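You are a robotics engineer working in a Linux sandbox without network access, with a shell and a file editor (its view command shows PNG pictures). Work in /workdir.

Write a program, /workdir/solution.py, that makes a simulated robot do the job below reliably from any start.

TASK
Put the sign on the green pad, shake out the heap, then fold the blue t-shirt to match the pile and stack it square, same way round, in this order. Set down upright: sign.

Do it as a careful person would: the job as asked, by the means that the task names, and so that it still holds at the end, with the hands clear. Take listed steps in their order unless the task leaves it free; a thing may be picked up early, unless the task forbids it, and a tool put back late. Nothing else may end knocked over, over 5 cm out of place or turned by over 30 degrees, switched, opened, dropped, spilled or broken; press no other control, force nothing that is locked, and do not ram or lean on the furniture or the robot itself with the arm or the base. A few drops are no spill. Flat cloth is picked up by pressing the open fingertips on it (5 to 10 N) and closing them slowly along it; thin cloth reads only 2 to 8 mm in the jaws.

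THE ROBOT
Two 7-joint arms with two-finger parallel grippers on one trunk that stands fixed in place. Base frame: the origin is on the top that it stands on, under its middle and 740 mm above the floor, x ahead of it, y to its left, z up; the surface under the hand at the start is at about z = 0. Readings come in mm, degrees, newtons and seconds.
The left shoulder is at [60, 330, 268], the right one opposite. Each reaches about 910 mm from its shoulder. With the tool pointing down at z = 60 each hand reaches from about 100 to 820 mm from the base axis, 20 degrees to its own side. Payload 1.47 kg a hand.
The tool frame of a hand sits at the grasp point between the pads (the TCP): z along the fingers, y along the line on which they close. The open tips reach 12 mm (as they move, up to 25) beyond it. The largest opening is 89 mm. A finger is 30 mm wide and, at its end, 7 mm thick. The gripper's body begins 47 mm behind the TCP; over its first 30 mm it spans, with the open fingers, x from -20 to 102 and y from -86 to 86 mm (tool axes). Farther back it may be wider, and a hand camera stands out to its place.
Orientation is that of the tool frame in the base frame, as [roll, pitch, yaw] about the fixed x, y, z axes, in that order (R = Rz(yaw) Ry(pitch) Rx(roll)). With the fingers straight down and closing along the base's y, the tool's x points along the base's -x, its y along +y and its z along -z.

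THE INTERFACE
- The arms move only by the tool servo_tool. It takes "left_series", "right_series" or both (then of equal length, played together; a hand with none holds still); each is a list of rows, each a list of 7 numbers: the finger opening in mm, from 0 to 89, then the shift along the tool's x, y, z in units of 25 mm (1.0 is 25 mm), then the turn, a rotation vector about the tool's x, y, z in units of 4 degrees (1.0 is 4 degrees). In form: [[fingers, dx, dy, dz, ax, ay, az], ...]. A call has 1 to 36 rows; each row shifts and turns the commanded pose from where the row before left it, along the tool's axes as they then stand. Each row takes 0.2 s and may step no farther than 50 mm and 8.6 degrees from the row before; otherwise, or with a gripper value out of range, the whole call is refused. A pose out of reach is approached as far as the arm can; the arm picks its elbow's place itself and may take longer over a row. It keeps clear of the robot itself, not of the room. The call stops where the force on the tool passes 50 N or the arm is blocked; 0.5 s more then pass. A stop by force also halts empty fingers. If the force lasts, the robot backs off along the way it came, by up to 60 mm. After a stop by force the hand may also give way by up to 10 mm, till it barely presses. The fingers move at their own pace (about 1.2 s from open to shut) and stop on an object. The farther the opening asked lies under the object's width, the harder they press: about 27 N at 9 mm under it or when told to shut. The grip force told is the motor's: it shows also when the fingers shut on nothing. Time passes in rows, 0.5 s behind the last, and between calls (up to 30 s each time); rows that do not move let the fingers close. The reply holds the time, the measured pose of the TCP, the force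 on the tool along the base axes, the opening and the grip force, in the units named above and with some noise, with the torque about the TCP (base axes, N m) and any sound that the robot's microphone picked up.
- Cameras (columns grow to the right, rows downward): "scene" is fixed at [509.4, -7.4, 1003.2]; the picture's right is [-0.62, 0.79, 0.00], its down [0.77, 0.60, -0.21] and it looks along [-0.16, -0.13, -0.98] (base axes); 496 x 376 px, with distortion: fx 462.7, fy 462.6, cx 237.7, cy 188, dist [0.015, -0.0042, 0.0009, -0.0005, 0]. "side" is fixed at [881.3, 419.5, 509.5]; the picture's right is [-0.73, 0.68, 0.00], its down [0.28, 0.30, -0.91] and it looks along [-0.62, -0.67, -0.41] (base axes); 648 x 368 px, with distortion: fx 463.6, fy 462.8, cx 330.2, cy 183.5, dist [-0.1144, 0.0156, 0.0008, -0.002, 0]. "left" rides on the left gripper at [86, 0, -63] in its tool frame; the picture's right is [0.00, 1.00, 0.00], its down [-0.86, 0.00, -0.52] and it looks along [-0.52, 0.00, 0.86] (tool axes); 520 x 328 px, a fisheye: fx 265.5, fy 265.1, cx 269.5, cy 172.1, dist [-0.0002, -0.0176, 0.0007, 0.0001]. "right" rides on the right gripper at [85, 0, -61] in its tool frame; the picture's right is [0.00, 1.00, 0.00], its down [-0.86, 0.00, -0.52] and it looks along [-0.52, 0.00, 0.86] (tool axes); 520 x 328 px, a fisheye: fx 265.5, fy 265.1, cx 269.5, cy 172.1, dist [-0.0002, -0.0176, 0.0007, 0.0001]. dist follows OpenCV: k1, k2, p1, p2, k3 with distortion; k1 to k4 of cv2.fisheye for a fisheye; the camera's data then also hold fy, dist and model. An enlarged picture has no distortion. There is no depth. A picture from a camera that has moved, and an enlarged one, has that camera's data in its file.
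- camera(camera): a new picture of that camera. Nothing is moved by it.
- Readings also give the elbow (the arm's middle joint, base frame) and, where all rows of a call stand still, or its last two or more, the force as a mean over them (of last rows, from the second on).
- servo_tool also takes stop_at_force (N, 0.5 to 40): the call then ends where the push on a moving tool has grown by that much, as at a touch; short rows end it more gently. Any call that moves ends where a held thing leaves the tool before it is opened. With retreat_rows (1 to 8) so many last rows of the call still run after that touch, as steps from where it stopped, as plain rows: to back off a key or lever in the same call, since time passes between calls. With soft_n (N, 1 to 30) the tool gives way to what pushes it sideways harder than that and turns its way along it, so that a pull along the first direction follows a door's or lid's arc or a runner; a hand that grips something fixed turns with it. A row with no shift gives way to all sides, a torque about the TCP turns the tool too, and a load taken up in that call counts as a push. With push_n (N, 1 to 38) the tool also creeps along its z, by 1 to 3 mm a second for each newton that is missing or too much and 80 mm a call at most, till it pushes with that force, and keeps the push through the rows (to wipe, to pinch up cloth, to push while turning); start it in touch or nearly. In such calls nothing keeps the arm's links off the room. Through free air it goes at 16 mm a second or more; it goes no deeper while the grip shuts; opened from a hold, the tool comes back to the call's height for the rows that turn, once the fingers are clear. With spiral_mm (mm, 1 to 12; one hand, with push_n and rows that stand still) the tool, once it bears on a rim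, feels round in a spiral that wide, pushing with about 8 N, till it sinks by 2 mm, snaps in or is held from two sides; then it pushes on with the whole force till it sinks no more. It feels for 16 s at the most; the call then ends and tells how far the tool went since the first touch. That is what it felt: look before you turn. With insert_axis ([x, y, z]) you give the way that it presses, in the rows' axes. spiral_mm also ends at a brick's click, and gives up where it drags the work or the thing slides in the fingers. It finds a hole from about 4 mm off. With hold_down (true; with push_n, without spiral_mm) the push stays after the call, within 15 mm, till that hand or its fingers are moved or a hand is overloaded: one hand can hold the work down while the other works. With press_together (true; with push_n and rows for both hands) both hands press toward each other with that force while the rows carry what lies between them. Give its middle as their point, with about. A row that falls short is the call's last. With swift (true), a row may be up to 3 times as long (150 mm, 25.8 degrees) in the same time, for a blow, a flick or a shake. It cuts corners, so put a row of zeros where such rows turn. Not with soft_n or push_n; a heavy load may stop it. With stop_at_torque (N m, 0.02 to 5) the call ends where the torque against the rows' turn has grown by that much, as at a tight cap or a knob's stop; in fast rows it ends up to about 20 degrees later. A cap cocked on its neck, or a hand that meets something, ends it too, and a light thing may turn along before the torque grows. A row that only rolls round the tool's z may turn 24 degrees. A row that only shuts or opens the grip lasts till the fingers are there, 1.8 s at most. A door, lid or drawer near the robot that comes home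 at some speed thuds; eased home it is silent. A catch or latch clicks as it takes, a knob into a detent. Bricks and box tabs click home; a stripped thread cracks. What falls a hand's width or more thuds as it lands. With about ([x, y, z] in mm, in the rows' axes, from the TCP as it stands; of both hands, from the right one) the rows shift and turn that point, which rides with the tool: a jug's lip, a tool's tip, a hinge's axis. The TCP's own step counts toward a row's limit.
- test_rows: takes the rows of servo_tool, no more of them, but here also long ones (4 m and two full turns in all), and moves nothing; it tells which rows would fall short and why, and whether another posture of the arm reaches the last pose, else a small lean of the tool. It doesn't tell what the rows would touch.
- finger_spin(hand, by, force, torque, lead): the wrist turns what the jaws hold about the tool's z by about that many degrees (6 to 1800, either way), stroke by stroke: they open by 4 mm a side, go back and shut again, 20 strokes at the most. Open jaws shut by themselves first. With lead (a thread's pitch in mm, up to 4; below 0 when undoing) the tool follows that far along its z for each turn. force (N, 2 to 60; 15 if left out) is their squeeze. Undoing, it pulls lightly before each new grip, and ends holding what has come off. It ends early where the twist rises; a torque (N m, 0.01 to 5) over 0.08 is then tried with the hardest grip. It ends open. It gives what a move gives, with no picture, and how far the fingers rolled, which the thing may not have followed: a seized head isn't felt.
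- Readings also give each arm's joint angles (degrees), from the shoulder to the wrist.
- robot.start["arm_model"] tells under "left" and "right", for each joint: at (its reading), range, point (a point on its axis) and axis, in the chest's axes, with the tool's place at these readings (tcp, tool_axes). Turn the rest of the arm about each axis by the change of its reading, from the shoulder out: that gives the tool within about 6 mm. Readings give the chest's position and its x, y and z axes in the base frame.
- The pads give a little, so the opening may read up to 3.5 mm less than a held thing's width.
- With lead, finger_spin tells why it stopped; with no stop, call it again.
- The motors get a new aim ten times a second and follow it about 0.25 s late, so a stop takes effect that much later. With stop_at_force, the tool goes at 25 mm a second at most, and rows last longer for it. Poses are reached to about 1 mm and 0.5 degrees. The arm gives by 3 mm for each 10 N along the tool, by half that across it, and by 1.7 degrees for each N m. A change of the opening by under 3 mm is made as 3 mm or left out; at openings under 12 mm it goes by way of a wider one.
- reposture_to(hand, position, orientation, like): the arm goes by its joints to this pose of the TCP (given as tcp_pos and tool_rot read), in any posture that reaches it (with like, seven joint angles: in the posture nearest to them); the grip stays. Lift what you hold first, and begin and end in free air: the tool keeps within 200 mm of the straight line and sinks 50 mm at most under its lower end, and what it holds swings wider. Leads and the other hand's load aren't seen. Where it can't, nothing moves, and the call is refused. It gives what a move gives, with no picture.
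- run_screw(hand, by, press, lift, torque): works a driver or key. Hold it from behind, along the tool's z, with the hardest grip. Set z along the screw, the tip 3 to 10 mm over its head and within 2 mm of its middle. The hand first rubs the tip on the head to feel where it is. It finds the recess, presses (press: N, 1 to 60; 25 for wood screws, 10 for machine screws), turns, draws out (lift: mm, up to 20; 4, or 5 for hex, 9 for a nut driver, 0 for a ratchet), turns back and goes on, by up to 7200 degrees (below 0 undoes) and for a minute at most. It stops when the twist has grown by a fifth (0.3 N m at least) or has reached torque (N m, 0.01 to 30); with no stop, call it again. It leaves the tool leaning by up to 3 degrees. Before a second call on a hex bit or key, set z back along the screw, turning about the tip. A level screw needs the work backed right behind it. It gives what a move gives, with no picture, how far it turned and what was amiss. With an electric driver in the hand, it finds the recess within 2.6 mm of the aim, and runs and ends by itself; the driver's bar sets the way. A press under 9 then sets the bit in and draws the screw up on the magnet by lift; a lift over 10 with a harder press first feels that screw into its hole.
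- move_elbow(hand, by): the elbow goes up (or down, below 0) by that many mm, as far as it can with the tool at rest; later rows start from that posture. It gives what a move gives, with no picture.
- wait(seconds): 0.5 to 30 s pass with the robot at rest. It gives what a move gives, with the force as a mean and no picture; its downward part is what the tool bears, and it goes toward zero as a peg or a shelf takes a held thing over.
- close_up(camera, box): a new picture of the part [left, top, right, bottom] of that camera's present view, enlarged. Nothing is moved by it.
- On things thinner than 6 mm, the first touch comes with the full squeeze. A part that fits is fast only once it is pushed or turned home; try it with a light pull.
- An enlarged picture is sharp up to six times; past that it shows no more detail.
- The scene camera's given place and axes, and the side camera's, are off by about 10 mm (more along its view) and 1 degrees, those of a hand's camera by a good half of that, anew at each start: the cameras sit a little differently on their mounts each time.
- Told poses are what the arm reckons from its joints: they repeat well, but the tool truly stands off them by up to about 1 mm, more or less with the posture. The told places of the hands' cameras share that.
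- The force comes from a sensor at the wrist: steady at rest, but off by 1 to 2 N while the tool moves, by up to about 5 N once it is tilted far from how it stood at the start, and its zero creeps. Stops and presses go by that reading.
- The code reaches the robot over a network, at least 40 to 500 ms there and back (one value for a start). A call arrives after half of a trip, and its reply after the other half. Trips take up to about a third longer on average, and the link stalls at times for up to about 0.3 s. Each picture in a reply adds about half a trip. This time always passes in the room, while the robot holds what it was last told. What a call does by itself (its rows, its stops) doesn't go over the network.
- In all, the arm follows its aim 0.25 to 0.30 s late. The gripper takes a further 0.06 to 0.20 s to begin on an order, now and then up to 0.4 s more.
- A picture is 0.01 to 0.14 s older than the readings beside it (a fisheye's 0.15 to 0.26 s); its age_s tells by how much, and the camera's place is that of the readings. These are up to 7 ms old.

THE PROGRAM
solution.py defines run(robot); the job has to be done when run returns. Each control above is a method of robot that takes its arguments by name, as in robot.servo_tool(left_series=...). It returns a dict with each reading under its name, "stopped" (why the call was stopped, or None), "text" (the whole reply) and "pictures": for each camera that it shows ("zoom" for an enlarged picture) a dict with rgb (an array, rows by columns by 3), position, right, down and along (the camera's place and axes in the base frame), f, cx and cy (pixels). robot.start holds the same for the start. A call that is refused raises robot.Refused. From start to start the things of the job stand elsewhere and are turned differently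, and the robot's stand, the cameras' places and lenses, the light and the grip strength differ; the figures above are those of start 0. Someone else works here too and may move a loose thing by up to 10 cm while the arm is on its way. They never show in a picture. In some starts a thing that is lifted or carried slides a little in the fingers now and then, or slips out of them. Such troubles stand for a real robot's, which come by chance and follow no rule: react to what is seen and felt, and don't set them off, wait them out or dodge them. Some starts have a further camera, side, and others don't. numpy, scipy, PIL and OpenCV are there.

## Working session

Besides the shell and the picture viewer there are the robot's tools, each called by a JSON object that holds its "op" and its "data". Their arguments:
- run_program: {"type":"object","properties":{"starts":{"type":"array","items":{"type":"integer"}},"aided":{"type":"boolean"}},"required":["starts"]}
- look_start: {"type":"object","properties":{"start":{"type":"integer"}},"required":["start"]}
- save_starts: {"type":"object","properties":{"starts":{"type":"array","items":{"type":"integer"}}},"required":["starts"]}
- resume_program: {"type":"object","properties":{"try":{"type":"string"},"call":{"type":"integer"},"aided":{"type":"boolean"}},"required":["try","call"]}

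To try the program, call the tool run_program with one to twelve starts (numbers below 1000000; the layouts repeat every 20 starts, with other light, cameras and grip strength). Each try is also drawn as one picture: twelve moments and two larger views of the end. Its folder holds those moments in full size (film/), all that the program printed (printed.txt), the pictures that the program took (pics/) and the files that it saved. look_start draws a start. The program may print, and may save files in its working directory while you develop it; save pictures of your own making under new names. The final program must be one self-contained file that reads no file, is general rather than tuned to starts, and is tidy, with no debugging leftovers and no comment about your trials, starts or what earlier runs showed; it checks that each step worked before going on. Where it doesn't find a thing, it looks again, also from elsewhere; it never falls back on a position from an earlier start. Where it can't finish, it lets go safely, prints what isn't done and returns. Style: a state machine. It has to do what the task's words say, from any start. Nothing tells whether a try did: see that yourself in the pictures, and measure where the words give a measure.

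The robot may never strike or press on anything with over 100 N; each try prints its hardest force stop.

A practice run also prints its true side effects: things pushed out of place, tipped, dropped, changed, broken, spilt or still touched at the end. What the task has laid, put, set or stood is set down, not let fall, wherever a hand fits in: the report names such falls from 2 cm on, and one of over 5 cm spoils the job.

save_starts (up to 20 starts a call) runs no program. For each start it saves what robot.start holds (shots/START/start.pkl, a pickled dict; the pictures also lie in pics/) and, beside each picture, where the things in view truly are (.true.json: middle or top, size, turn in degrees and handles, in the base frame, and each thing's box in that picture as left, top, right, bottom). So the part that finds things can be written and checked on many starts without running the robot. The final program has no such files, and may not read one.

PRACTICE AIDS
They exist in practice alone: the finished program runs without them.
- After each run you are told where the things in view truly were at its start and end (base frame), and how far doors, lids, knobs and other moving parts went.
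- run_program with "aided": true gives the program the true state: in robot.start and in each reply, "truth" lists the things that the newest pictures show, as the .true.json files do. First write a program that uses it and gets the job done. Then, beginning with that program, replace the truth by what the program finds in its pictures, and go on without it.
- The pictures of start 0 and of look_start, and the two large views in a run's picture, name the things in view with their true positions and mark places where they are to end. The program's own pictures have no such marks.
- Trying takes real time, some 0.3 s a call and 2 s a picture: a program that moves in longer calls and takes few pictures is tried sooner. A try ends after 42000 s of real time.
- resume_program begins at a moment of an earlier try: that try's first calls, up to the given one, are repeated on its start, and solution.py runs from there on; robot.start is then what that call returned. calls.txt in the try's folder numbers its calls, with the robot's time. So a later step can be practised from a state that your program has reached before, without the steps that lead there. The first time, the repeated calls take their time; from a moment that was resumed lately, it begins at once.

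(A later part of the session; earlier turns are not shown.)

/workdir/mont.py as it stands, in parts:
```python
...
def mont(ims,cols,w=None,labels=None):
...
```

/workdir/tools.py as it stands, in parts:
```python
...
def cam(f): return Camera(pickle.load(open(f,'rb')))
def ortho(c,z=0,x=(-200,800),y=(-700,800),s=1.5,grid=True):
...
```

```bash
cd /workdir; cat src/dev.py; cat mk.sh; cat e4.py; cat mock.py; cat tools.py; cat mont.py
```

```text
import pickle, os, sys, re, json
T0 = time.time()
START = int(re.search(r"start(\d+)", os.getcwd()).group(1)) if "start" in os.getcwd() else 0
class Rec:
    """records every call for development"""
    def __init__(self, robot, limit=1e9):
        self._r = robot; self.start = robot.start; self.Refused = robot.Refused; self.log = []; self.limit = limit
        self._save("start", {}, robot.start)
    def _save(self, name, kw, r):
        self.log.append((name, kw, {k: ({c: {a: b for a, b in p.items() if a != "rgb"} for c, p in v.items()} if k == "pictures" else v) for k, v in r.items()}, time.time() - T0))
        pickle.dump(self.log, open("rec.pkl", "wb"))
        for c, p in r.get("pictures", {}).items():
            os.makedirs("raw", exist_ok=True)
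            pickle.dump(p, open(f"raw/{len(self.log)-1:03d}_{c}.pkl", "wb"))
    def __getattr__(self, name):
        def f(**kw):
            if time.time() - T0 > self.limit or os.path.exists("/workdir/STOP"): raise TimeoutError
            r = getattr(self._r, name)(**kw); self._save(name, kw, r); return r
        return f
LOGF = open("log.txt", "w")
def say(*x):
    print(*x, file=LOGF, flush=True)
def log(a, tag, hands=HANDS):
    r = a.last
    say(f"[{tag}] real {time.time()-T0:.0f} t={r.get('time')} n={len(a.robot.log)-1}", (r.get('stopped') or '')[:70], *[l[:150] for l in r["text"].split("\n") if "reach" in l or "sound" in l],
        *[f"| {h[0]} {a.measured(h, a.aim[h][3]).round().astype(int).tolist()} F{r.get(h+'_force')} w{r.get(h+'_gripper_width')}" for h in hands])
def truth(r, name="blue"):
    for t in r.get("truth", []) or []:
        if t.get("name","").startswith(name): return t
#!/bin/bash
cat src/base.py src/dev.py "$@" > solution.py
def run(robot):
    robot = Rec(robot, 6600)
    a = Arms(robot)
    V = {0: dict(across=0, shake="v", end="y", first="S"), 1: dict(across=1, shake="h", end="x", first="S"),
         2: dict(across=0, shake="h", end="x", first="S"), 3: dict(across=1, shake="v", end="y", first="S"),
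         4: dict(across=1, shake="h", end="none", first="top"), 5: dict(across=0, shake="v", end="sh", first="S")}[START % 6]
    T = {}
    def see(*cams):
        for c in cams:
            a.look(c); t = truth(a.seen)
            if t: T.update(t)
        say("   truth", np.array(T["own_corners"]).astype(int).tolist(), "neck", T["neck"], "c", T["centre"], "open", T["lies_open"])
        return np.array(T["own_corners"], float)
    def twist_for(h, xy, closing):
        out = radial(h, xy)
        return out + wrap(closing + 90 - out, 180)
    def pinch(grabs, over=110, again=0):
        low = {}
        for h, (tip, outward) in grabs.items():
            u = unit(outward[:2]); xy = tip[:2] - u * ((30 if V["across"] else 22) + 12 * again)
            low[h] = reach(h, xy, 5, twist_for(h, xy, heading(u) + 90 * (V["across"] + again)), limit=635)
        up = {h: reach(h, p, max(over, 110), p[3]) for h, p in low.items()}
        a.go({**up, "grip": {h: 50 for h in low}, "step": 100}, {**up}, {**low, "step": 40})
        log(a, "at", low)
        a.go({"grip": {h: 50 for h in low}, "rows": 2}, *[{"grip": {h: g for h in low}} for g in (36, 24, 12, 0, 0)], push_n=6)
        if a.last["stopped"]:
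            log(a, "stopped", low); a.go({"grip": {h: 0 for h in low}})
        log(a, "pinched", low)
        bad = {h: g for h, g in grabs.items() if a.last[h + "_gripper_width"] < 0.5 and not os.getcwd().startswith("/tmp")}
        if bad:
            if again: raise TimeoutError
            release(list(bad)); pinch(bad, over, 1)
    def shake(base, n=2):
        d = vec(0, 0, -130, 0, 0, 0) if V["shake"] == "v" else vec(-110, 0, -20, 0, 0, 0)
        return [{h: p + d * k for h, p in base.items()} | {"step": 140} for _ in range(n) for k in (1, 0)]
    def eye(h, xy, z=480):
        out = radial(h, xy)
        return reach(h, np.asarray(xy[:2]) - toward(out) * 40, z, lean=25)
    def park(h): return pose((250, 600 * SIDE[h]), 450, 50 * SIDE[h])
    def hang_and_lay(h, extra={}):
        s, o = SIDE[h], OTHER[h]
        y0 = -60 if h == "left" else 210
        top = reach(h, (420, 60 * s), 1020)
        p = a.pose(h); p = reach(h, p, max(p[2], 250), p[3])
        a.go({h: p, "step": 80, **extra}, {h: top, o: reach(o, (380, -480 * s), 420, 60 * s, lean=0) + vec(0, 0, 0, 0, 10, 80 * s), "step": 100}, {h: top}, *shake({h: top}), {h: top, "rows": 3})
        log(a, "hung"); c = see("side", o)
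        k = int(np.argmin(c[:, 2])); length = top[2] - c[k, 2]
        say("   length", length, k)
        z0 = length + 10
        y1 = -40 if h == "left" else 160
        a.go({h: reach(h, (420, y1), z0), o: park(o), "step": 70}, {h: reach(h, (420, y1 + 330 * s), max(z0 - 400, 60)), "step": 70},
             {h: reach(h, (420, y1 + 470 * s), max(z0 - 440, 60)), o: eye(o, (420, y1 - 30 * s)), "step": 70})
        log(a, "laid"); c = see("scene", o, "side")
        return k, c, length
    def stretch(base, most):
        u = np.append(unit(base["left"][:2] - base["right"][:2]), [0, 0, 0, 0])
        a.go({h: base[h] + u * most / 2 * SIDE[h] for h in HANDS}, step=5, stop_at_force=3); log(a, "stretched")
        d = np.linalg.norm(a.pose("left")[:3] - a.pose("right")[:3]); say("   span", d)
        return d
    def pair(x, y, z, d): return {h: reach(h, (x, y + SIDE[h] * d / 2), z, radial(h, (x, y + SIDE[h] * d / 2))) for h in HANDS}
    def release(hands):
        a.go({"grip": {h: 45 for h in hands}, "rows": 3}, {h: reach(h, a.pose(h), a.pose(h)[2] + 110, a.pose(h)[3]) for h in hands})

    c = see("scene")
    mid = np.array(T["centre"])
    h = "left" if c[2][1] > 0 else "right"
    a.go({k: pose((330, 330 * SIDE[k]), 400, 0) if k == h else park(k) for k in HANDS}, step=96)
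    if V["first"] == "top":
        p = reach(h, mid, 105, 0)
        a.go({h: reach(h, mid, 180, 0), "grip": {h: 40}}, {h: p}, {"grip": {h: 0}}); log(a, "top pinch")
        for _ in range(3):
            k, c, length = hang_and_lay(h)
            o = OTHER[h]
            pinch({o: (c[k], vec(0, -SIDE[h]))})
            a.go({h: reach(h, a.pose(h), 250), o: reach(o, a.pose(o), 350, a.pose(o)[3]), "step": 80}); release([h]); h = o
        hang_and_lay(h)
        return
    pinch({h: (c[2] + vec(0, 8 * SIDE[h], 0), c[2] - mid)}, 200)
    k, c, length = hang_and_lay(h)
    o = OTHER[h]
    pinch({o: (c[k], vec(0, -SIDE[h]))})
    d = length - 70
    base = pair(480, 110, 680, d)
    a.go({o: reach(o, a.pose(o), 300, a.pose(o)[3]), "step": 80}, {**base, "step": 90}, {**base}, *shake(base), {**base, "rows": 2}); log(a, "diagonal")
    c = see("side", "scene")
    drop = 680 - c[:, 2].min()
    a.go({**pair(560, 110, drop + 10, d), "step": 70}, {**pair(250, 110, drop - 330, d), "step": 70}, {**pair(200, 100, 70, min(d, 740)), "step": 60}); log(a, "diag laid")
    c = see("side", "scene")
    release([o])
    a.go({o: eye(o, (430, 120 * SIDE[o] + 50), 560)}, step=96); c = see("scene", o)
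    pinch({o: (c[3], vec(1, 0))})
    base = pair(480, 110, 760, 680)
    a.go({**{k: reach(k, a.pose(k), 300, a.pose(k)[3]) for k in HANDS}, "step": 80}, {**base, "step": 90}); log(a, "sleeves")
    d = stretch(base, 300) - 15
    base = pair(480, 110, 760, d)
    a.go(base, *shake(base), {**base, "rows": 2}); c = see("side", "scene")
    drop = 760 - c[:2, 2].min()
    if V["end"] == "sh":
        a.go({**pair(700, 110, drop - 130, d), "step": 70}, {**pair(600, 110, 150, d), "step": 70}, {**pair(230, 110, 60, d), "step": 60}); log(a, "sl laid")
        see("side", "scene"); release(HANDS)
        a.go({k: eye(k, (430, 110 + 150 * SIDE[k]), 600) for k in HANDS}, step=96); see("left", "right", "side")
        a.go({k: park(k) for k in HANDS}, step=96); see("scene"); robot.wait(seconds=3); log(a, "end")
        return
    a.go({**pair(230, 110, drop + 10, d), "step": 70}, {**pair(600, 110, drop - 400, d), "step": 70}, {**pair(480, 110, 70, min(d, 720)), "step": 60}); log(a, "sl laid")
    release(HANDS)
    a.go({k: eye(k, (400, 110 + 170 * SIDE[k]), 600) for k in HANDS}, step=96); c = see("left", "right", "side")
    i = int(c[1][1] > c[0][1])
    pinch({"left": (c[i], vec(-1, 1)), "right": (c[1 - i], vec(-1, -1))})
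    base = pair(450, 110, 880, 400)
    a.go({**{k: reach(k, a.pose(k), 300, a.pose(k)[3]) for k in HANDS}, "step": 80}, {**base, "step": 90}); log(a, "hem")
    d = stretch(base, 220) - 8
    base = pair(450, 110, 880, d)
    a.go(base, *shake(base), {**base, "rows": 3}); c = see("side", "scene")
    drop = 880 - min(c[2:, 2].min(), T["neck"][2])
    if V["end"] == "x":
        a.go({**pair(720, 130, drop + 10, d), "step": 70}, {**pair(720, 130, 300, d), "step": 70}, {**pair(560, 130, 100, d), "step": 60}, {**pair(190, 130, 25, d), "step": 50})
    else:
        def along(y, z): return {"left": reach("left", (400 + d / 2, y), z), "right": reach("right", (400 - d / 2 + 40, y), z)}
        def turned(t, z): return {k: reach(k, vec(410, 110 - 150 * t) + toward(90 - 90 * t) * SIDE[k] * d / 2, z) for k in HANDS}
        a.go({**turned(0.33, 860), "step": 70}, {**turned(0.66, 830), "step": 70}, {**turned(0.9, drop + 10), "step": 70}); log(a, "turned"); see("side")
        def row(y, z): return {k: reach(k, vec(430, y) + toward(9) * SIDE[k] * d / 2, z) for k in HANDS}
        a.go({**row(130, 380), "step": 70}, {**row(380, 30), "step": 70})
    log(a, "flat"); see("side", "scene"); release(HANDS)
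    a.go({k: eye(k, (430, 110 + 150 * SIDE[k]), 600) for k in HANDS}, step=96); see("left", "right", "side")
    a.go({k: park(k) for k in HANDS}, step=96); see("scene"); robot.wait(seconds=3); log(a, "end")
import sys,os,pickle,json,numpy as np
from scipy.spatial.transform import Rotation as Ro
st=int(sys.argv[1]); os.makedirs(f'/tmp/m/start{st}',exist_ok=True); os.chdir(f'/tmp/m/start{st}')
G={}; exec(open('/workdir/solution.py').read(),G)
S=pickle.load(open(f'/workdir/shots/{st}/start.pkl','rb'))
tr=json.load(open(f'/workdir/shots/{st}/pics/000_scene.true.json'))['things']
class R:
    Refused=ValueError; start=S
    def __init__(s):
        s.p={h:np.array(S[h+'_tcp_pos']) for h in('left','right')}; s.R={h:Ro.from_euler('xyz',S[h+'_tool_rot'],degrees=True).as_matrix() for h in s.p}; s.t=0
    def rep(s,txt=''):
        r=dict(S); r.pop('pictures'); r['text']=txt; r['time']=round(s.t,1)
        for h in s.p: r[h+'_tcp_pos']=s.p[h].tolist(); r[h+'_tool_rot']=Ro.from_matrix(s.R[h]).as_euler('xyz',degrees=True).tolist()
        return r
    def servo_tool(s,swift=False,**k):
        txt=''
        for h in s.p:
            rows=k.get(h+'_series') or []
            assert len(rows)<=36
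            for x in rows:
                m=3 if swift else 1
                assert np.linalg.norm(x[1:4])*25<=50*m and np.linalg.norm(x[4:])*4<=8.6*m,(x,swift)
                s.p[h]=s.p[h]+s.R[h]@np.array(x[1:4])*25; s.R[h]=s.R[h]@Ro.from_rotvec(np.array(x[4:])*4,degrees=True).as_matrix()
                z=s.R[h][:,2]; w=s.p[h]-247*z-G['SHOULDER'][h]; al=w@z; d=np.hypot(al,np.linalg.norm(w-al*z)-76)
                if d>640: txt=f'{h} reach {d:.0f} {s.p[h].round()}'
            if rows: n=len(rows)
        s.t+=n*.2+.9
        return s.rep(txt)
    def camera(s,camera):
        s.t+=.2; t=[dict(x) for x in tr]
        for x in t:
            if x['name'].startswith('blue') and s.p['left'][2]+s.p['right'][2]>1300:
                x['own_corners']=[[c[0],c[1],c[2]+90] for c in x['own_corners']]
        return dict(stopped=None,text='',truth=t,pictures={camera:S['pictures'][camera]})
    def wait(s,seconds): s.t+=seconds; return s.rep()
G['run'](R())
import pickle,glob,os,sys,cv2,numpy as np
exec(open('/workdir/src/base.py').read())
from mont import mont
def cam(f): return Camera(pickle.load(open(f,'rb')))
def ortho(c,z=0,x=(-200,800),y=(-700,800),s=1.5,grid=True):
    xs=np.arange(x[1],x[0],-s); ys=np.arange(y[1],y[0],-s)
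    X,Y=np.meshgrid(xs,ys,indexing='ij')
    uv=c.project(np.stack([X,Y,np.full_like(X,z)],-1)).astype(np.float32)
    im=cv2.remap(c.rgb[...,::-1],uv[...,0],uv[...,1],cv2.INTER_CUBIC)
    if grid:
        for gx in range(int(np.ceil(x[0]/100))*100,x[1],100):
            for gy in range(int(np.ceil(y[0]/100))*100,y[1],100):
                p=(int((y[1]-gy)/s),int((x[1]-gx)/s)); cv2.circle(im,p,2,(0,255,255) if gx and gy else (0,0,255),-1)
    return im
def sheet(run,pat,out='v/a.jpg',cols=3,w=600):
    fs=[f for f in sorted(glob.glob(f'/workdir/runs/{run}/raw/*.pkl')) if any(p in os.path.basename(f) for p in pat) and '000_' not in f]
    cv2.imwrite(out,mont([np.ascontiguousarray(cam(f).rgb[...,::-1]) for f in fs],cols,w,[os.path.basename(f)[:-4] for f in fs]))
import cv2,numpy as np,sys
def mont(ims,cols,w=None,labels=None):
    ims=[cv2.imread(i) if isinstance(i,str) else i for i in ims]
    if w is None: w=max(i.shape[1] for i in ims)
    ims=[cv2.resize(i,(w,int(i.shape[0]*w/i.shape[1])),interpolation=cv2.INTER_AREA if i.shape[1]>w else cv2.INTER_CUBIC) for i in ims]
    h=max(i.shape[0] for i in ims)
    rows=(len(ims)+cols-1)//cols
    o=np.zeros((rows*h,cols*w,3),np.uint8)
    for k,i in enumerate(ims):
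        if i.ndim==2: i=cv2.cvtColor(i,cv2.COLOR_GRAY2BGR)
        i=i.copy()
        if labels: cv2.putText(i,str(labels[k]),(4,16),0,0.5,(0,255,255),2)
        o[k//cols*h:k//cols*h+i.shape[0],k%cols*w:k%cols*w+w]=i
    return o
if __name__=='__main__':
    import os
    out,cols,w=sys.argv[1],int(sys.argv[2]),int(sys.argv[3])
    f=sys.argv[4:]
    cv2.imwrite(out,mont(f,cols,w,[os.path.basename(x)[:-4] for x in f]))
```

```bash
cd /workdir; ls runs; ls runs/006_start3 runs/006_start3/raw; cat runs/006_start3/log.txt | cut -c1-260
```

```text
002_start0
003_start0
003_start1
003_start12
003_start17
003_start2
003_start3
003_start4
003_start5
003_start6
003_start7
003_start8
003_start9
004_start1
005_start1
006_start0
006_start1
006_start2
006_start3
006_start4
006_start5
runs/006_start3:
calls.txt
film
film.png
log.txt
pics
printed.txt
raw
rec.pkl
solution.py

runs/006_start3/raw:
000_left.pkl
000_right.pkl
000_scene.pkl
000_side.pkl
001_scene.pkl
006_side.pkl
007_left.pkl
009_scene.pkl
010_left.pkl
011_side.pkl
015_side.pkl
016_scene.pkl
018_side.pkl
019_scene.pkl
022_scene.pkl
023_left.pkl
029_side.pkl
030_scene.pkl
034_left.pkl
035_right.pkl
036_side.pkl
042_side.pkl
043_scene.pkl
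045_side.pkl
047_side.pkl
048_scene.pkl
051_left.pkl
052_right.pkl
053_side.pkl
055_scene.pkl
   truth [[279, 32, 9], [382, 67, 1], [288, -62, 8], [299, 109, 1]] neck [480.0, 11.0, 4.0] c [374.0, 45.0, 41.0] open 0.12
[at] real 35 t=6.2 n=3  | r [306, -47, 6, 51, 0, 0] F[0.2, 0.2, 1.2] w49.9
[pinched] real 524 t=14.3 n=4  | r [308, -46, 6, 51, 0, 0] F[0.1, -0.7, 6.5] w3.9
[hung] real 750 t=20.0 n=5  | l [380, 480, 420, -60, 10, -80] F[1.6, -0.5, 1.6] w88.9 | r [424, -56, 1017, 37, 92, 69] F[-0.1, 0.4, -1.3] w3.6
   truth [[455, 22, 311], [454, -103, 549], [415, -54, 995], [510, -66, 357]] neck [344.0, -63.0, 655.0] c [441.0, -47.0, 643.0] open 0.07
   length 709.0 0
[laid] real 1035 t=26.7 n=8  | l [383, 204, 480, -21, 23, -9] F[-0.2, 0.0, 0.0] w88.9 | r [422, -312, 279, 3, 0, 0] F[-0.1, 0.6, -0.5] w3.6
   truth [[399, 221, 2], [487, 24, 12], [396, -305, 286], [503, 204, 1]] neck [394.0, -99.0, 2.0] c [430.0, -39.0, 62.0] open 0.24
[at] real 1148 t=29.8 n=12  | l [399, 191, 6, -90, 0, 0] F[0.1, -0.1, 0.7] w49.9
[pinched] real 1306 t=33.6 n=13  | l [401, 190, 5, -90, 0, 0] F[1.0, -0.5, 6.1] w8.3
[diagonal] real 1599 t=38.7 n=14  | l [482, 429, 677, 13, 37, 9] F[-0.7, -4.4, -1.4] w7.5 | r [480, -206, 681, 17, 38, 12] F[-0.1, 4.7, 0.2] w3.6
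   truth [[470, 412, 655], [480, 217, 422], [455, -204, 673], [496, 441, 540]] neck [512.0, 119.0, 485.0] c [495.0, 189.0, 628.0] open 0.15
[diag laid] real 1828 t=44.2 n=17 stopped in row 13 (left hand): the force on the tool passed its limit  | l [326, 434, 8, 24, 2, 0] F[-1.8, -3.5, 7.3] w7.5 | r [329, -202, 5, 29, 2, 1] F[0.2, 3.4, 1.8] w3.1
   truth [[309, 410, 11], [525, 217, 2], [305, -203, 13], [399, 422, 1]] neck [509.0, 109.0, 8.0] c [377.0, 192.0, 14.0] open 0.31
   truth [[327, 471, 8], [525, 200, 2], [300, -207, 11], [405, 398, 1]] neck [514.0, 90.0, 3.0] c [377.0, 170.0, 14.0] open 0.34
[at] real 2266 t=53.4 n=24  | l [374, 393, 7, 0, 0, -1] F[0.2, -4.8, 14.3] w52.5
[pinched] real 2467 t=57.6 n=25  | l [374, 397, 13, 0, 0, 0] F[0.1, 0.4, 6.0] w6.0
[sleeves] real 2615 t=60.6 n=26  | l [481, 442, 761, 15, 52, 14] F[-0.6, -8.5, -0.9] w5.7 | r [480, -224, 757, 14, 52, 13] F[-0.2, 8.1, -0.1] w3.6
[stretched] real 2681 t=62.1 n=27 stopped in row 4 (right hand): the force on the tool changed by as muc | l [482, 442, 761, 15, 52, 14] F[-0.2, -8.4, -0.8] w5.7 | r [481, -225, 757, 14, 52, 13] F[-0.2, 8.3, -0.5] w3.6
   span 666.8661995122893
   truth [[464, 383, 364], [477, -57, 368], [459, -212, 747], [484, 459, 649]] neck [498.0, 118.0, 578.0] c [482.0, 146.0, 638.0] open 0.11
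[sl laid] real 3000 t=70.1 n=31  | l [479, 443, 69, 15, 0, 0] F[0.4, -4.5, -0.1] w4.7 | r [482, -215, 72, 14, 0, 1] F[-0.3, 4.6, 0.1] w3.1
   truth [[245, 399, 5], [231, -43, 2], [462, -231, 8], [511, 418, 1]] neck [416.0, 85.0, 2.0] c [439.0, 114.0, 14.0] open 0.47
[at] real 3098 t=80.5 n=37  | l [263, 377, 5, -45, -1, 0] F[0.1, 0.0, 0.1] w49.9 | r [256, -19, 7, 44, 0, 0] F[-0.1, 0.0, 0.2] w50.4
[pinched] real 3259 t=85.0 n=38  | l [263, 377, 3, -45, -1, 0] F[-1.0, -1.4, 6.6] w3.9 | r [258, -16, 3, 44, 0, 1] F[1.0, 0.8, 5.7] w3.9
[hem] real 3398 t=88.0 n=39  | l [448, 308, 879, -3, 76, -4] F[-0.2, -3.5, -0.2] w3.9 | r [452, -82, 878, 32, 68, 42] F[0.0, 3.3, -0.7] w3.6
[stretched] real 3447 t=89.6 n=40 stopped in row 5 (left hand): the force on the tool changed by as much | l [449, 311, 879, -4, 76, -5] F[0.0, -4.7, -0.6] w3.9 | r [450, -92, 879, 33, 67, 42] F[-0.1, 4.9, -0.6] w3.6
   span 403.1847592700703
   truth [[442, 311, 850], [444, -86, 842], [440, -85, 391], [436, 312, 399]] neck [461.0, 85.0, 293.0] c [467.0, 92.0, 600.0] open 0.08
[turned] real 3668 t=96.4 n=44  | l [610, 9, 599, -30, 38, -23] F[-5.8, -0.7, -1.3] w3.9 | r [217, -53, 596, 60, 5, 9] F[5.9, 0.4, -0.4] w3.6
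   truth [[593, 22, 580], [196, -79, 582], [214, -22, 95], [643, -3, 105]] neck [412.0, -26.0, 2.0] c [415.0, -37.0, 305.0] open 0.09
[flat] real 3803 t=101.0 n=46  left hand out of reach, approached as far as the arm can: row 10 (row 10: the arm would meet the other arm; short by 14.0 mm and 1.0 degrees) | l [622, 370, 88, 4, 1, -1] F[-7.2, -0.3, -0.3] w3.6 | r [242, 320, 85, 73, 1, 3] F[7.
   truth [[593, 372, 88], [227, 288, 73], [228, -26, 1], [644, 21, 1]] neck [404.0, -19.0, 2.0] c [426.0, 137.0, 19.0] open 0.58
   truth [[643, 377, 22], [229, 375, 1], [228, -26, 1], [644, 21, 1]] neck [404.0, -19.0, 2.0] c [428.0, 138.0, 9.0] open 0.61
   truth [[643, 377, 22], [229, 375, 1], [228, -26, 1], [644, 21, 1]] neck [404.0, -19.0, 2.0] c [428.0, 138.0, 9.0] open 0.61
[end] real 3903 t=112.6 n=56  | l [252, 600, 451, 50, 0, 0] F[0.1, 0.0, 0.1] w44.7 | r [252, -601, 448, -50, 0, 0] F[0.3, 0.0, 0.0] w44.7
```

View /workdir/start0/pics/000_scene.png

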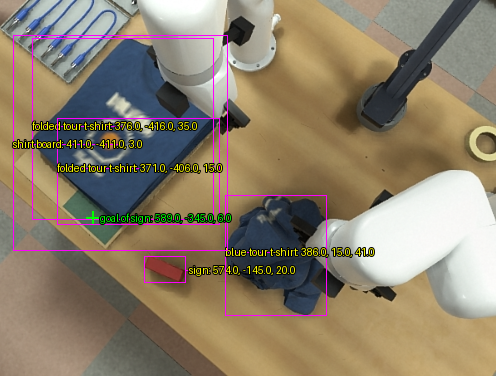

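View /workdir/start0/pics/000_side.png

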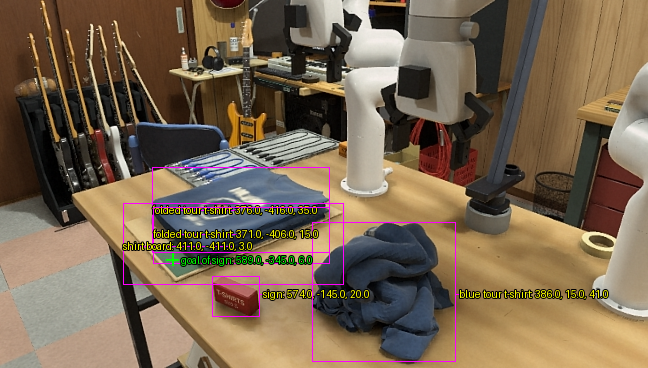

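```bash
cd /workdir; cat > /tmp/a.py <<'E'
exec(open('/workdir/tools.py').read())
ims=[];lab=[]
for s in (0,3,5):
    for f in sorted(glob.glob(f'runs/006_start{s}/raw/0*_*.pkl')):
        b=os.path.basename(f)
        if ('left' in b or 'right' in b) and int(b[:3])>8:
            ims.append(ortho(cam(f),0,x=(0,750),y=(-500,600),s=2.2)); lab.append(f'{s} {b[:-4]}')
print(len(ims))
cv2.imwrite('v/a.jpg',mont(ims,4,500,lab))
E
python3 /tmp/a.py
```

```text
14
```

View /workdir/v/a.jpg

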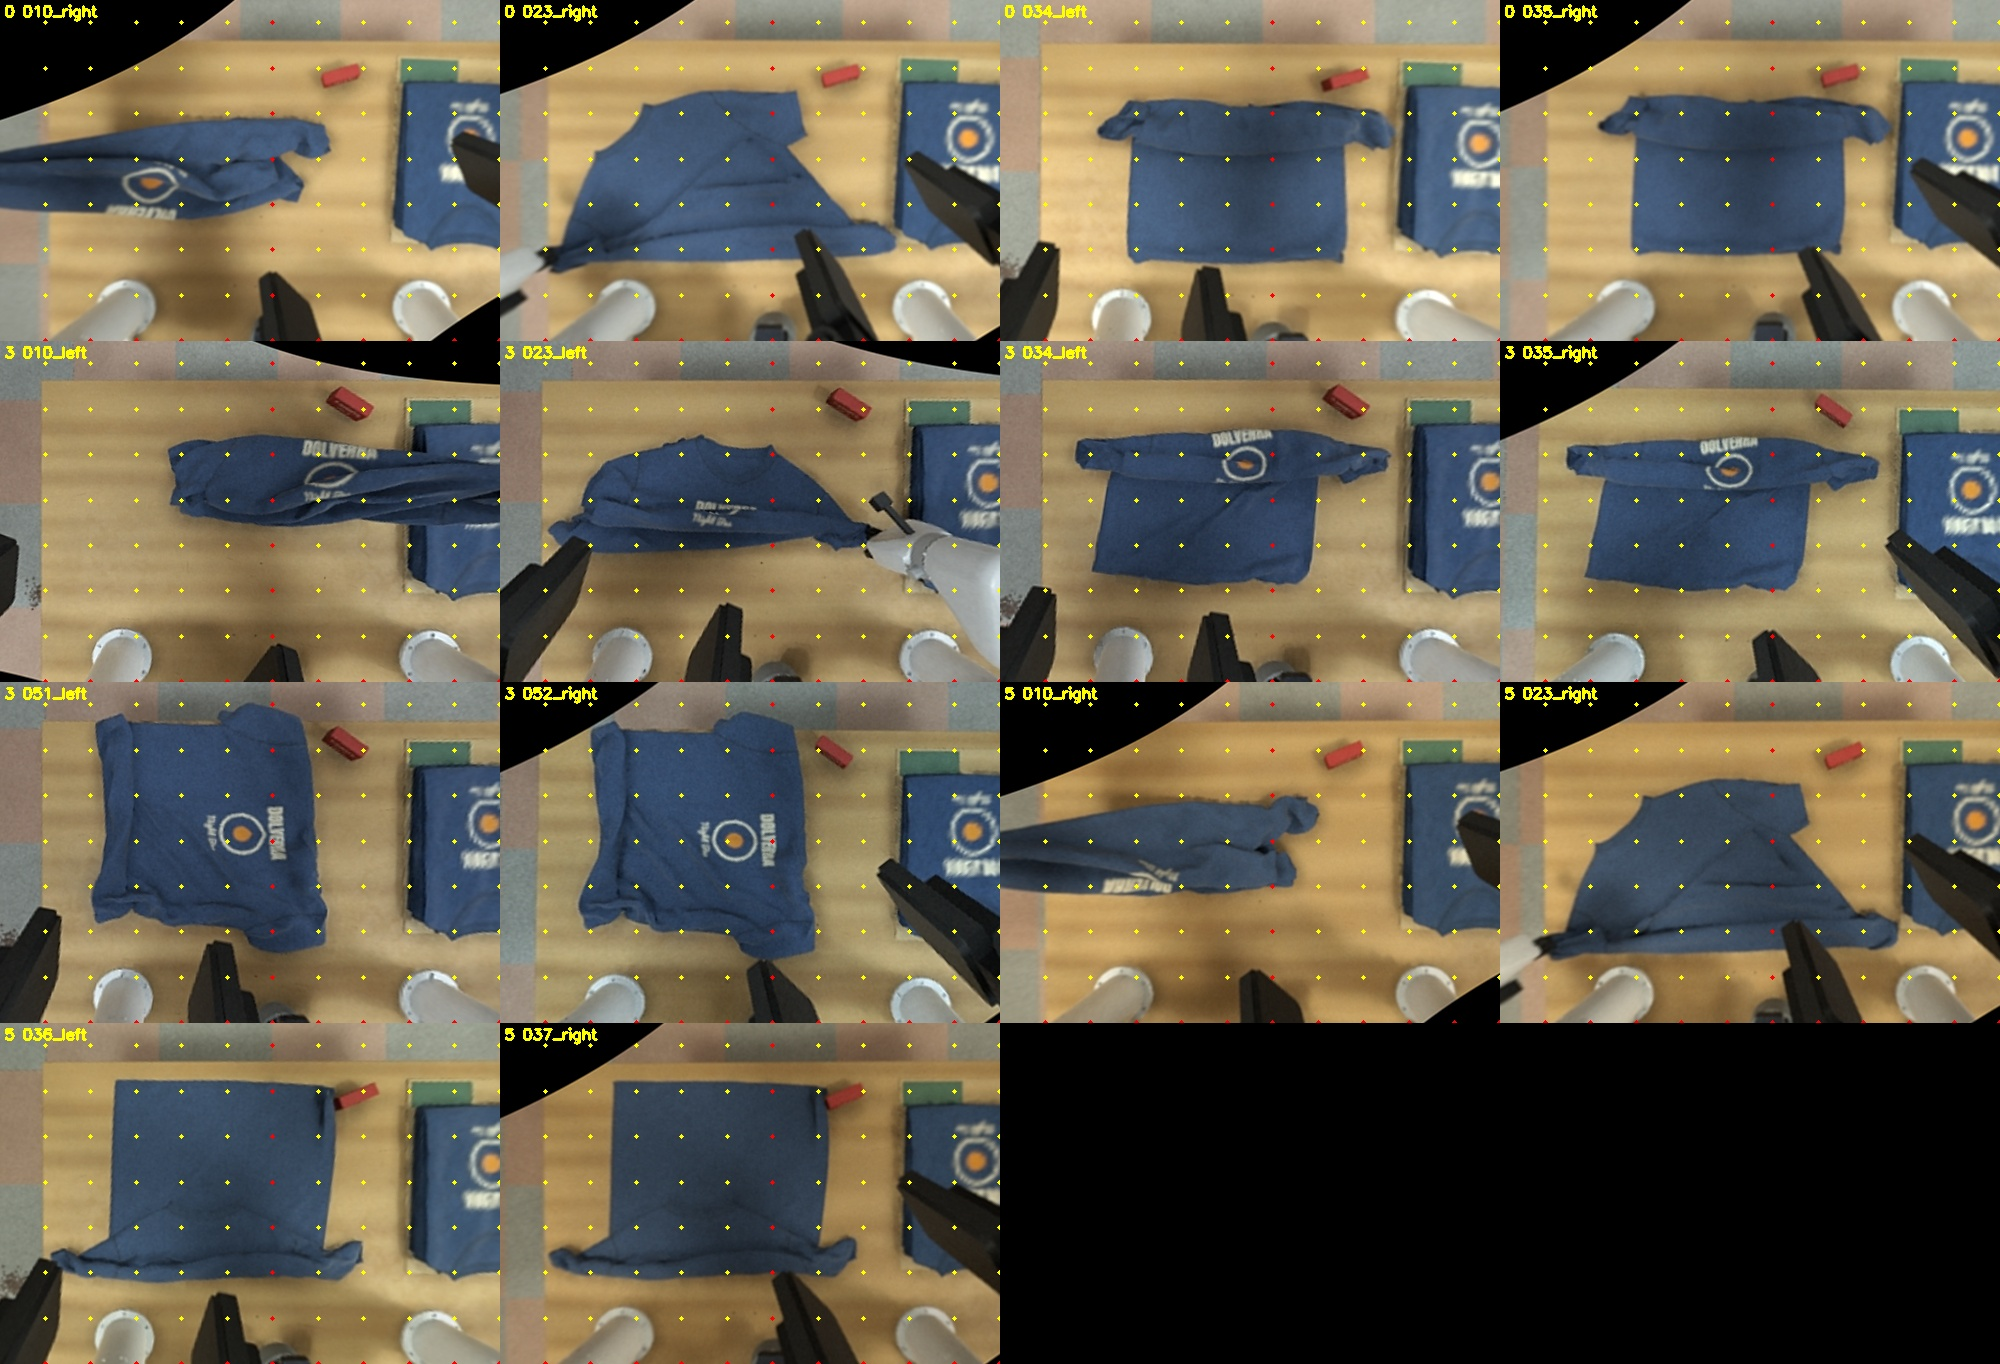

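```bash
cd /workdir
ls runs/003_start0/raw; cat runs/003_start0/solution.py | tail -40; python3 - <<'E'
import json
print(json.dumps(json.load(open('/workdir/shots/0/pics/000_scene.true.json')))[:2500])
E
```

```text
000_left.pkl
000_right.pkl
000_scene.pkl
000_side.pkl
        a.go({"left": p, "right": pose((330, -330), 350, 0)}, step=96); log(a, "pre")
        a.go({"left": q}, {"left": p}, {"left": q}, {"left": p}, {"left": q}, {"left": p}, step=149); log(a, "shake", L)
        a.go({"left": q}, {"left": q}, {"left": p}, {"left": p}, {"left": q}, {"left": q}, {"left": p}, step=149); log(a, "shake2", L)
        a.go({"left": pose((400, 330), 300, 0)}, step=149); log(a, "fast", L)
        robot.wait(seconds=0.5); a.last = robot.log[-1][2]; log(a, "settled", L)
    if START == 1:   # pinch on bare table
        a.go({"left": pose((400, 400), 300, 0), "step": 96, "grip": {"left": 45}}, {"left": pose((400, 400), 32, 0), "step": 60}); log(a, "above", L)
        r = a.go({"left": pose((400, 400), 32, 0), "rows": 3}, push_n=7); log(a, "push", L); print(r["text"][-400:])
        r = a.go({"grip": {"left": 0}}, push_n=7); log(a, "push shut", L)
        r = a.go({"left": a.pose("left"), "rows": 3}); log(a, "zero rows", L)
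        a.go({"left": pose((400, 400), 60, 0), "grip": {"left": 45}}); log(a, "up", L)
        for z in (28, 26, 24, 23, 22, 21):
            a.go({"left": pose((400, 400), z, 0)}, {"rows": 2}); log(a, f"z{z}", L)
        a.go({"grip": {"left": 0}}); log(a, "shut", L)
        a.go({"left": pose((400, 400), 40, 0), "grip": {"left": 89}}); log(a, "up", L)
        a.go({"left": pose((400, 400), 0, 0), "step": 5}, stop_at_force=5); log(a, "touch89", L)
        r = a.go({"grip": {"left": 0}}, push_n=7); log(a, "push shut", L)
        a.go({"left": pose((400, 400), 30, 0), "grip": {"left": 45}}); log(a, "up", L)
        r = a.go({"rows": 3, "grip": {"left": 45}}, *[{"grip": {"left": g}} for g in (36, 27, 18, 9, 0, 0)], push_n=7); log(a, "push+shut", L)
    if START == 2:   # reach map
        a.go({"left": pose((330, 330), 350, 0), "right": pose((330, -600), 450, -30), "step": 96}); log(a, "outward")
        for xy, lean in (((600, -100), 0), ((600, -250), 0), ((600, -280), 35), ((560, -400), 45), ((200, -280), 0), ((200, -420), 30), ((200, 0), 0), ((150, 130), 0), ((230, 330), 0), ((170, 550), 0), ((640, 580), 0)):
            h = radial("left", xy)
            a.go({"left": pose(xy, 200, h, toward(h) * lean)}, step=96); log(a, f"{xy} {lean}", L)
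    if START == 3:   # pictures from above
        a.go({"left": pose((250, 620), 450, 50), "right": pose((250, -620), 450, -50), "step": 96}); log(a, "parked")
        a.look("scene"); a.look("side")
        a.go({"left": pose((330, 200), 600, 0, (31, 0)), "right": pose((330, -380), 600, 0, (31, 0)), "step": 96}); log(a, "over")
        a.look("left"); a.look("right"); a.look("scene")
        a.go({"left": pose((400, 200), 760, 0, (31, 0)), "right": pose((400, -330), 760, 0, (31, 0)), "step": 96}); log(a, "over")
        a.look("left"); a.look("right")
        r = robot.close_up(camera="right", box=[160, 80, 380, 260]); print(r["pictures"]["zoom"]["rgb"].shape, {k: v for k, v in r["pictures"]["zoom"].items() if k != "rgb"})
        r = robot.close_up(camera="left", box=[160, 80, 380, 260])
        r = robot.close_up(camera="scene", box=[0, 0, 496, 376]); print(r["pictures"]["zoom"]["rgb"].shape)
    if START >= 4:
        a.go({"left": pose((250, 620), 450, 50), "right": pose((250, -620), 450, -50), "step": 96}); log(a, "parked")
        a.look("scene")
        a.go({"left": pose((400, 200), 700, 0, (31, 0)), "right": pose((400, -330), 700, 0, (31, 0)), "step": 96}); log(a, "over")
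        a.look("left"); a.look("right")
    print("wall end", time.time())
{"time_s": 0.0, "things": [{"name": "sign", "centre": [574.0, -145.0, 20.0], "size": [80.0, 26.0, 40.0], "yaw": 106.0, "tilt": 0, "foot_top_z": [0.0, 40.0], "box": [144, 256, 185, 282]}, {"name": "green pad", "top": [589.0, -345.0, 6.0], "size": [130.0, 56.0], "yaw": 88.0}, {"name": "blue tour t-shirt", "centre": [386.0, 15.0, 41.0], "corners": [[283.0, 86.0, 9.0], [321.0, -70.0, 58.0], [486.0, -49.0, 8.0], [461.0, 145.0, 9.0]], "top_z": 131.0, "own_corners": [[481.0, 28.0, 9.0], [378.0, -7.0, 1.0], [472.0, 122.0, 8.0], [461.0, -49.0, 1.0]], "lies_open": 0.12, "neck": [280.0, 50.0, 4.0], "box": [225, 195, 326, 315]}, {"name": "folded tour t-shirt", "centre": [376.0, -416.0, 35.0], "size": [286.0, 372.0, 20.0], "yaw": 89.0, "tilt": 0, "foot_top_z": [26.0, 45.0], "box": [32, 38, 213, 219]}, {"name": "folded tour t-shirt", "centre": [371.0, -406.0, 15.0], "size": [286.0, 372.0, 20.0], "yaw": 87.0, "tilt": 0, "foot_top_z": [2.0, 28.0], "box": [57, 118, 219, 224]}, {"name": "shirt board", "centre": [411.0, -411.0, 3.0], "size": [290.0, 420.0, 6.0], "yaw": 88.0, "tilt": 0, "foot_top_z": [0.0, 6.0], "box": [13, 35, 227, 250]}]}
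```

```bash
cd /workdir; cat > /tmp/a.py <<'E'
exec(open('/workdir/tools.py').read())
ims=[];lab=[]
for s in (3,4,5,6,7,8,9,12,17):
    for f in sorted(glob.glob(f'runs/003_start{s}/raw/0*_right.pkl'))[-1:]:
        b=os.path.basename(f)
        ims.append(ortho(cam(f),0,x=(-50,780),y=(-900,600),s=2.3)); lab.append(f'{s} {b[:-4]}')
cv2.imwrite('v/a.jpg',mont(ims,3,650,lab))
import json
for s in range(20):
    t=json.load(open(f'shots/{s}/pics/000_scene.true.json'))['things']
    print(s,[(x['name'][:6],x.get('centre',x.get('top')),x.get('yaw')) for x in t if x['name'][:4] in('sign','gree','fold')])
E
python3 /tmp/a.py; ls runs/003_start3/raw
```

```text
0 [('sign', [574.0, -145.0, 20.0], 106.0), ('green ', [589.0, -345.0, 6.0], 88.0), ('folded', [376.0, -416.0, 35.0], 89.0), ('folded', [371.0, -406.0, 15.0], 87.0)]
1 [('sign', [573.0, -158.0, 20.0], 68.0), ('green ', [585.0, -348.0, 6.0], 90.0), ('folded', [375.0, -426.0, 35.0], 91.0), ('folded', [369.0, -418.0, 15.0], 89.0)]
2 [('sign', [587.0, -161.0, 20.0], 78.0), ('green ', [585.0, -348.0, 6.0], 90.0), ('folded', [375.0, -426.0, 35.0], 91.0), ('folded', [369.0, -418.0, 15.0], 89.0)]
3 [('sign', [600.0, -146.0, 20.0], 58.0), ('green ', [585.0, -348.0, 6.0], 90.0), ('folded', [375.0, -426.0, 35.0], 91.0), ('folded', [369.0, -418.0, 15.0], 89.0)]
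4 [('sign', [597.0, -136.0, 20.0], 98.0), ('green ', [585.0, -336.0, 6.0], 91.0), ('folded', [376.0, -417.0, 35.0], 92.0), ('folded', [370.0, -411.0, 15.0], 90.0)]
5 [('sign', [577.0, -153.0, 20.0], 113.0), ('green ', [585.0, -348.0, 6.0], 90.0)]
6 [('sign', [581.0, -162.0, 20.0], 115.0), ('green ', [585.0, -348.0, 6.0], 90.0), ('folded', [375.0, -426.0, 35.0], 91.0), ('folded', [369.0, -418.0, 15.0], 89.0)]
7 [('sign', [600.0, -174.0, 20.0], 115.0), ('green ', [590.0, -345.0, 6.0], 89.0), ('folded', [380.0, -420.0, 35.0], 91.0), ('folded', [374.0, -412.0, 15.0], 88.0)]
8 [('sign', [564.0, -157.0, 20.0], 75.0), ('green ', [597.0, -350.0, 6.0], 87.0), ('folded', [384.0, -418.0, 35.0], 89.0), ('folded', [378.0, -408.0, 15.0], 86.0)]
9 [('sign', [592.0, -158.0, 20.0], 97.0), ('green ', [587.0, -344.0, 6.0], 90.0), ('folded', [378.0, -421.0, 35.0], 91.0), ('folded', [371.0, -414.0, 15.0], 89.0)]
10 [('sign', [564.0, -148.0, 20.0], 108.0), ('green ', [598.0, -341.0, 6.0], 89.0), ('folded', [387.0, -417.0, 35.0], 91.0), ('folded', [381.0, -409.0, 15.0], 88.0)]
11 [('sign', [574.0, -188.0, 20.0], 86.0), ('green ', [604.0, -352.0, 6.0], 89.0), ('folded', [392.0, -425.0, 35.0], 90.0), ('folded', [386.0, -416.0, 15.0], 87.0)]
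12 [('sign', [595.0, -184.0, 20.0], 99.0), ('green ', [597.0, -335.0, 6.0], 92.0), ('folded', [390.0, -420.0, 35.0], 93.0), ('folded', [385.0, -415.0, 15.0], 91.0)]
13 [('sign', [601.0, -133.0, 20.0], 65.0), ('green ', [598.0, -356.0, 6.0], 87.0), ('folded', [384.0, -421.0, 35.0], 88.0), ('folded', [379.0, -410.0, 15.0], 85.0)]
14 [('sign', [567.0, -179.0, 20.0], 95.0), ('green ', [585.0, -348.0, 6.0], 90.0), ('folded', [375.0, -426.0, 35.0], 91.0), ('folded', [369.0, -418.0, 15.0], 89.0)]
15 [('sign', [565.0, -173.0, 20.0], 82.0), ('green ', [586.0, -343.0, 6.0], 88.0), ('folded', [374.0, -415.0, 35.0], 90.0), ('folded', [368.0, -406.0, 15.0], 87.0)]
16 [('sign', [590.0, -192.0, 20.0], 89.0), ('green ', [585.0, -348.0, 6.0], 90.0), ('folded', [375.0, -426.0, 35.0], 91.0), ('folded', [369.0, -418.0, 15.0], 89.0)]
17 [('sign', [570.0, -132.0, 20.0], 93.0), ('green ', [592.0, -330.0, 6.0], 93.0), ('folded', [386.0, -418.0, 35.0], 94.0), ('folded', [381.0, -415.0, 15.0], 92.0)]
18 [('sign', [562.0, -172.0, 20.0], 86.0), ('green ', [591.0, -336.0, 6.0], 91.0), ('folded', [383.0, -418.0, 35.0], 92.0), ('folded', [377.0, -411.0, 15.0], 90.0)]
19 [('sign', [563.0, -145.0, 20.0], 103.0), ('green ', [585.0, -348.0, 6.0], 90.0), ('folded', [375.0, -426.0, 35.0], 91.0), ('folded', [369.0, -418.0, 15.0], 89.0)]
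000_left.pkl
000_right.pkl
000_scene.pkl
000_side.pkl
002_scene.pkl
003_side.pkl
005_left.pkl
006_right.pkl
007_scene.pkl
009_left.pkl
010_right.pkl
011_zoom.pkl
012_zoom.pkl
013_zoom.pkl
```

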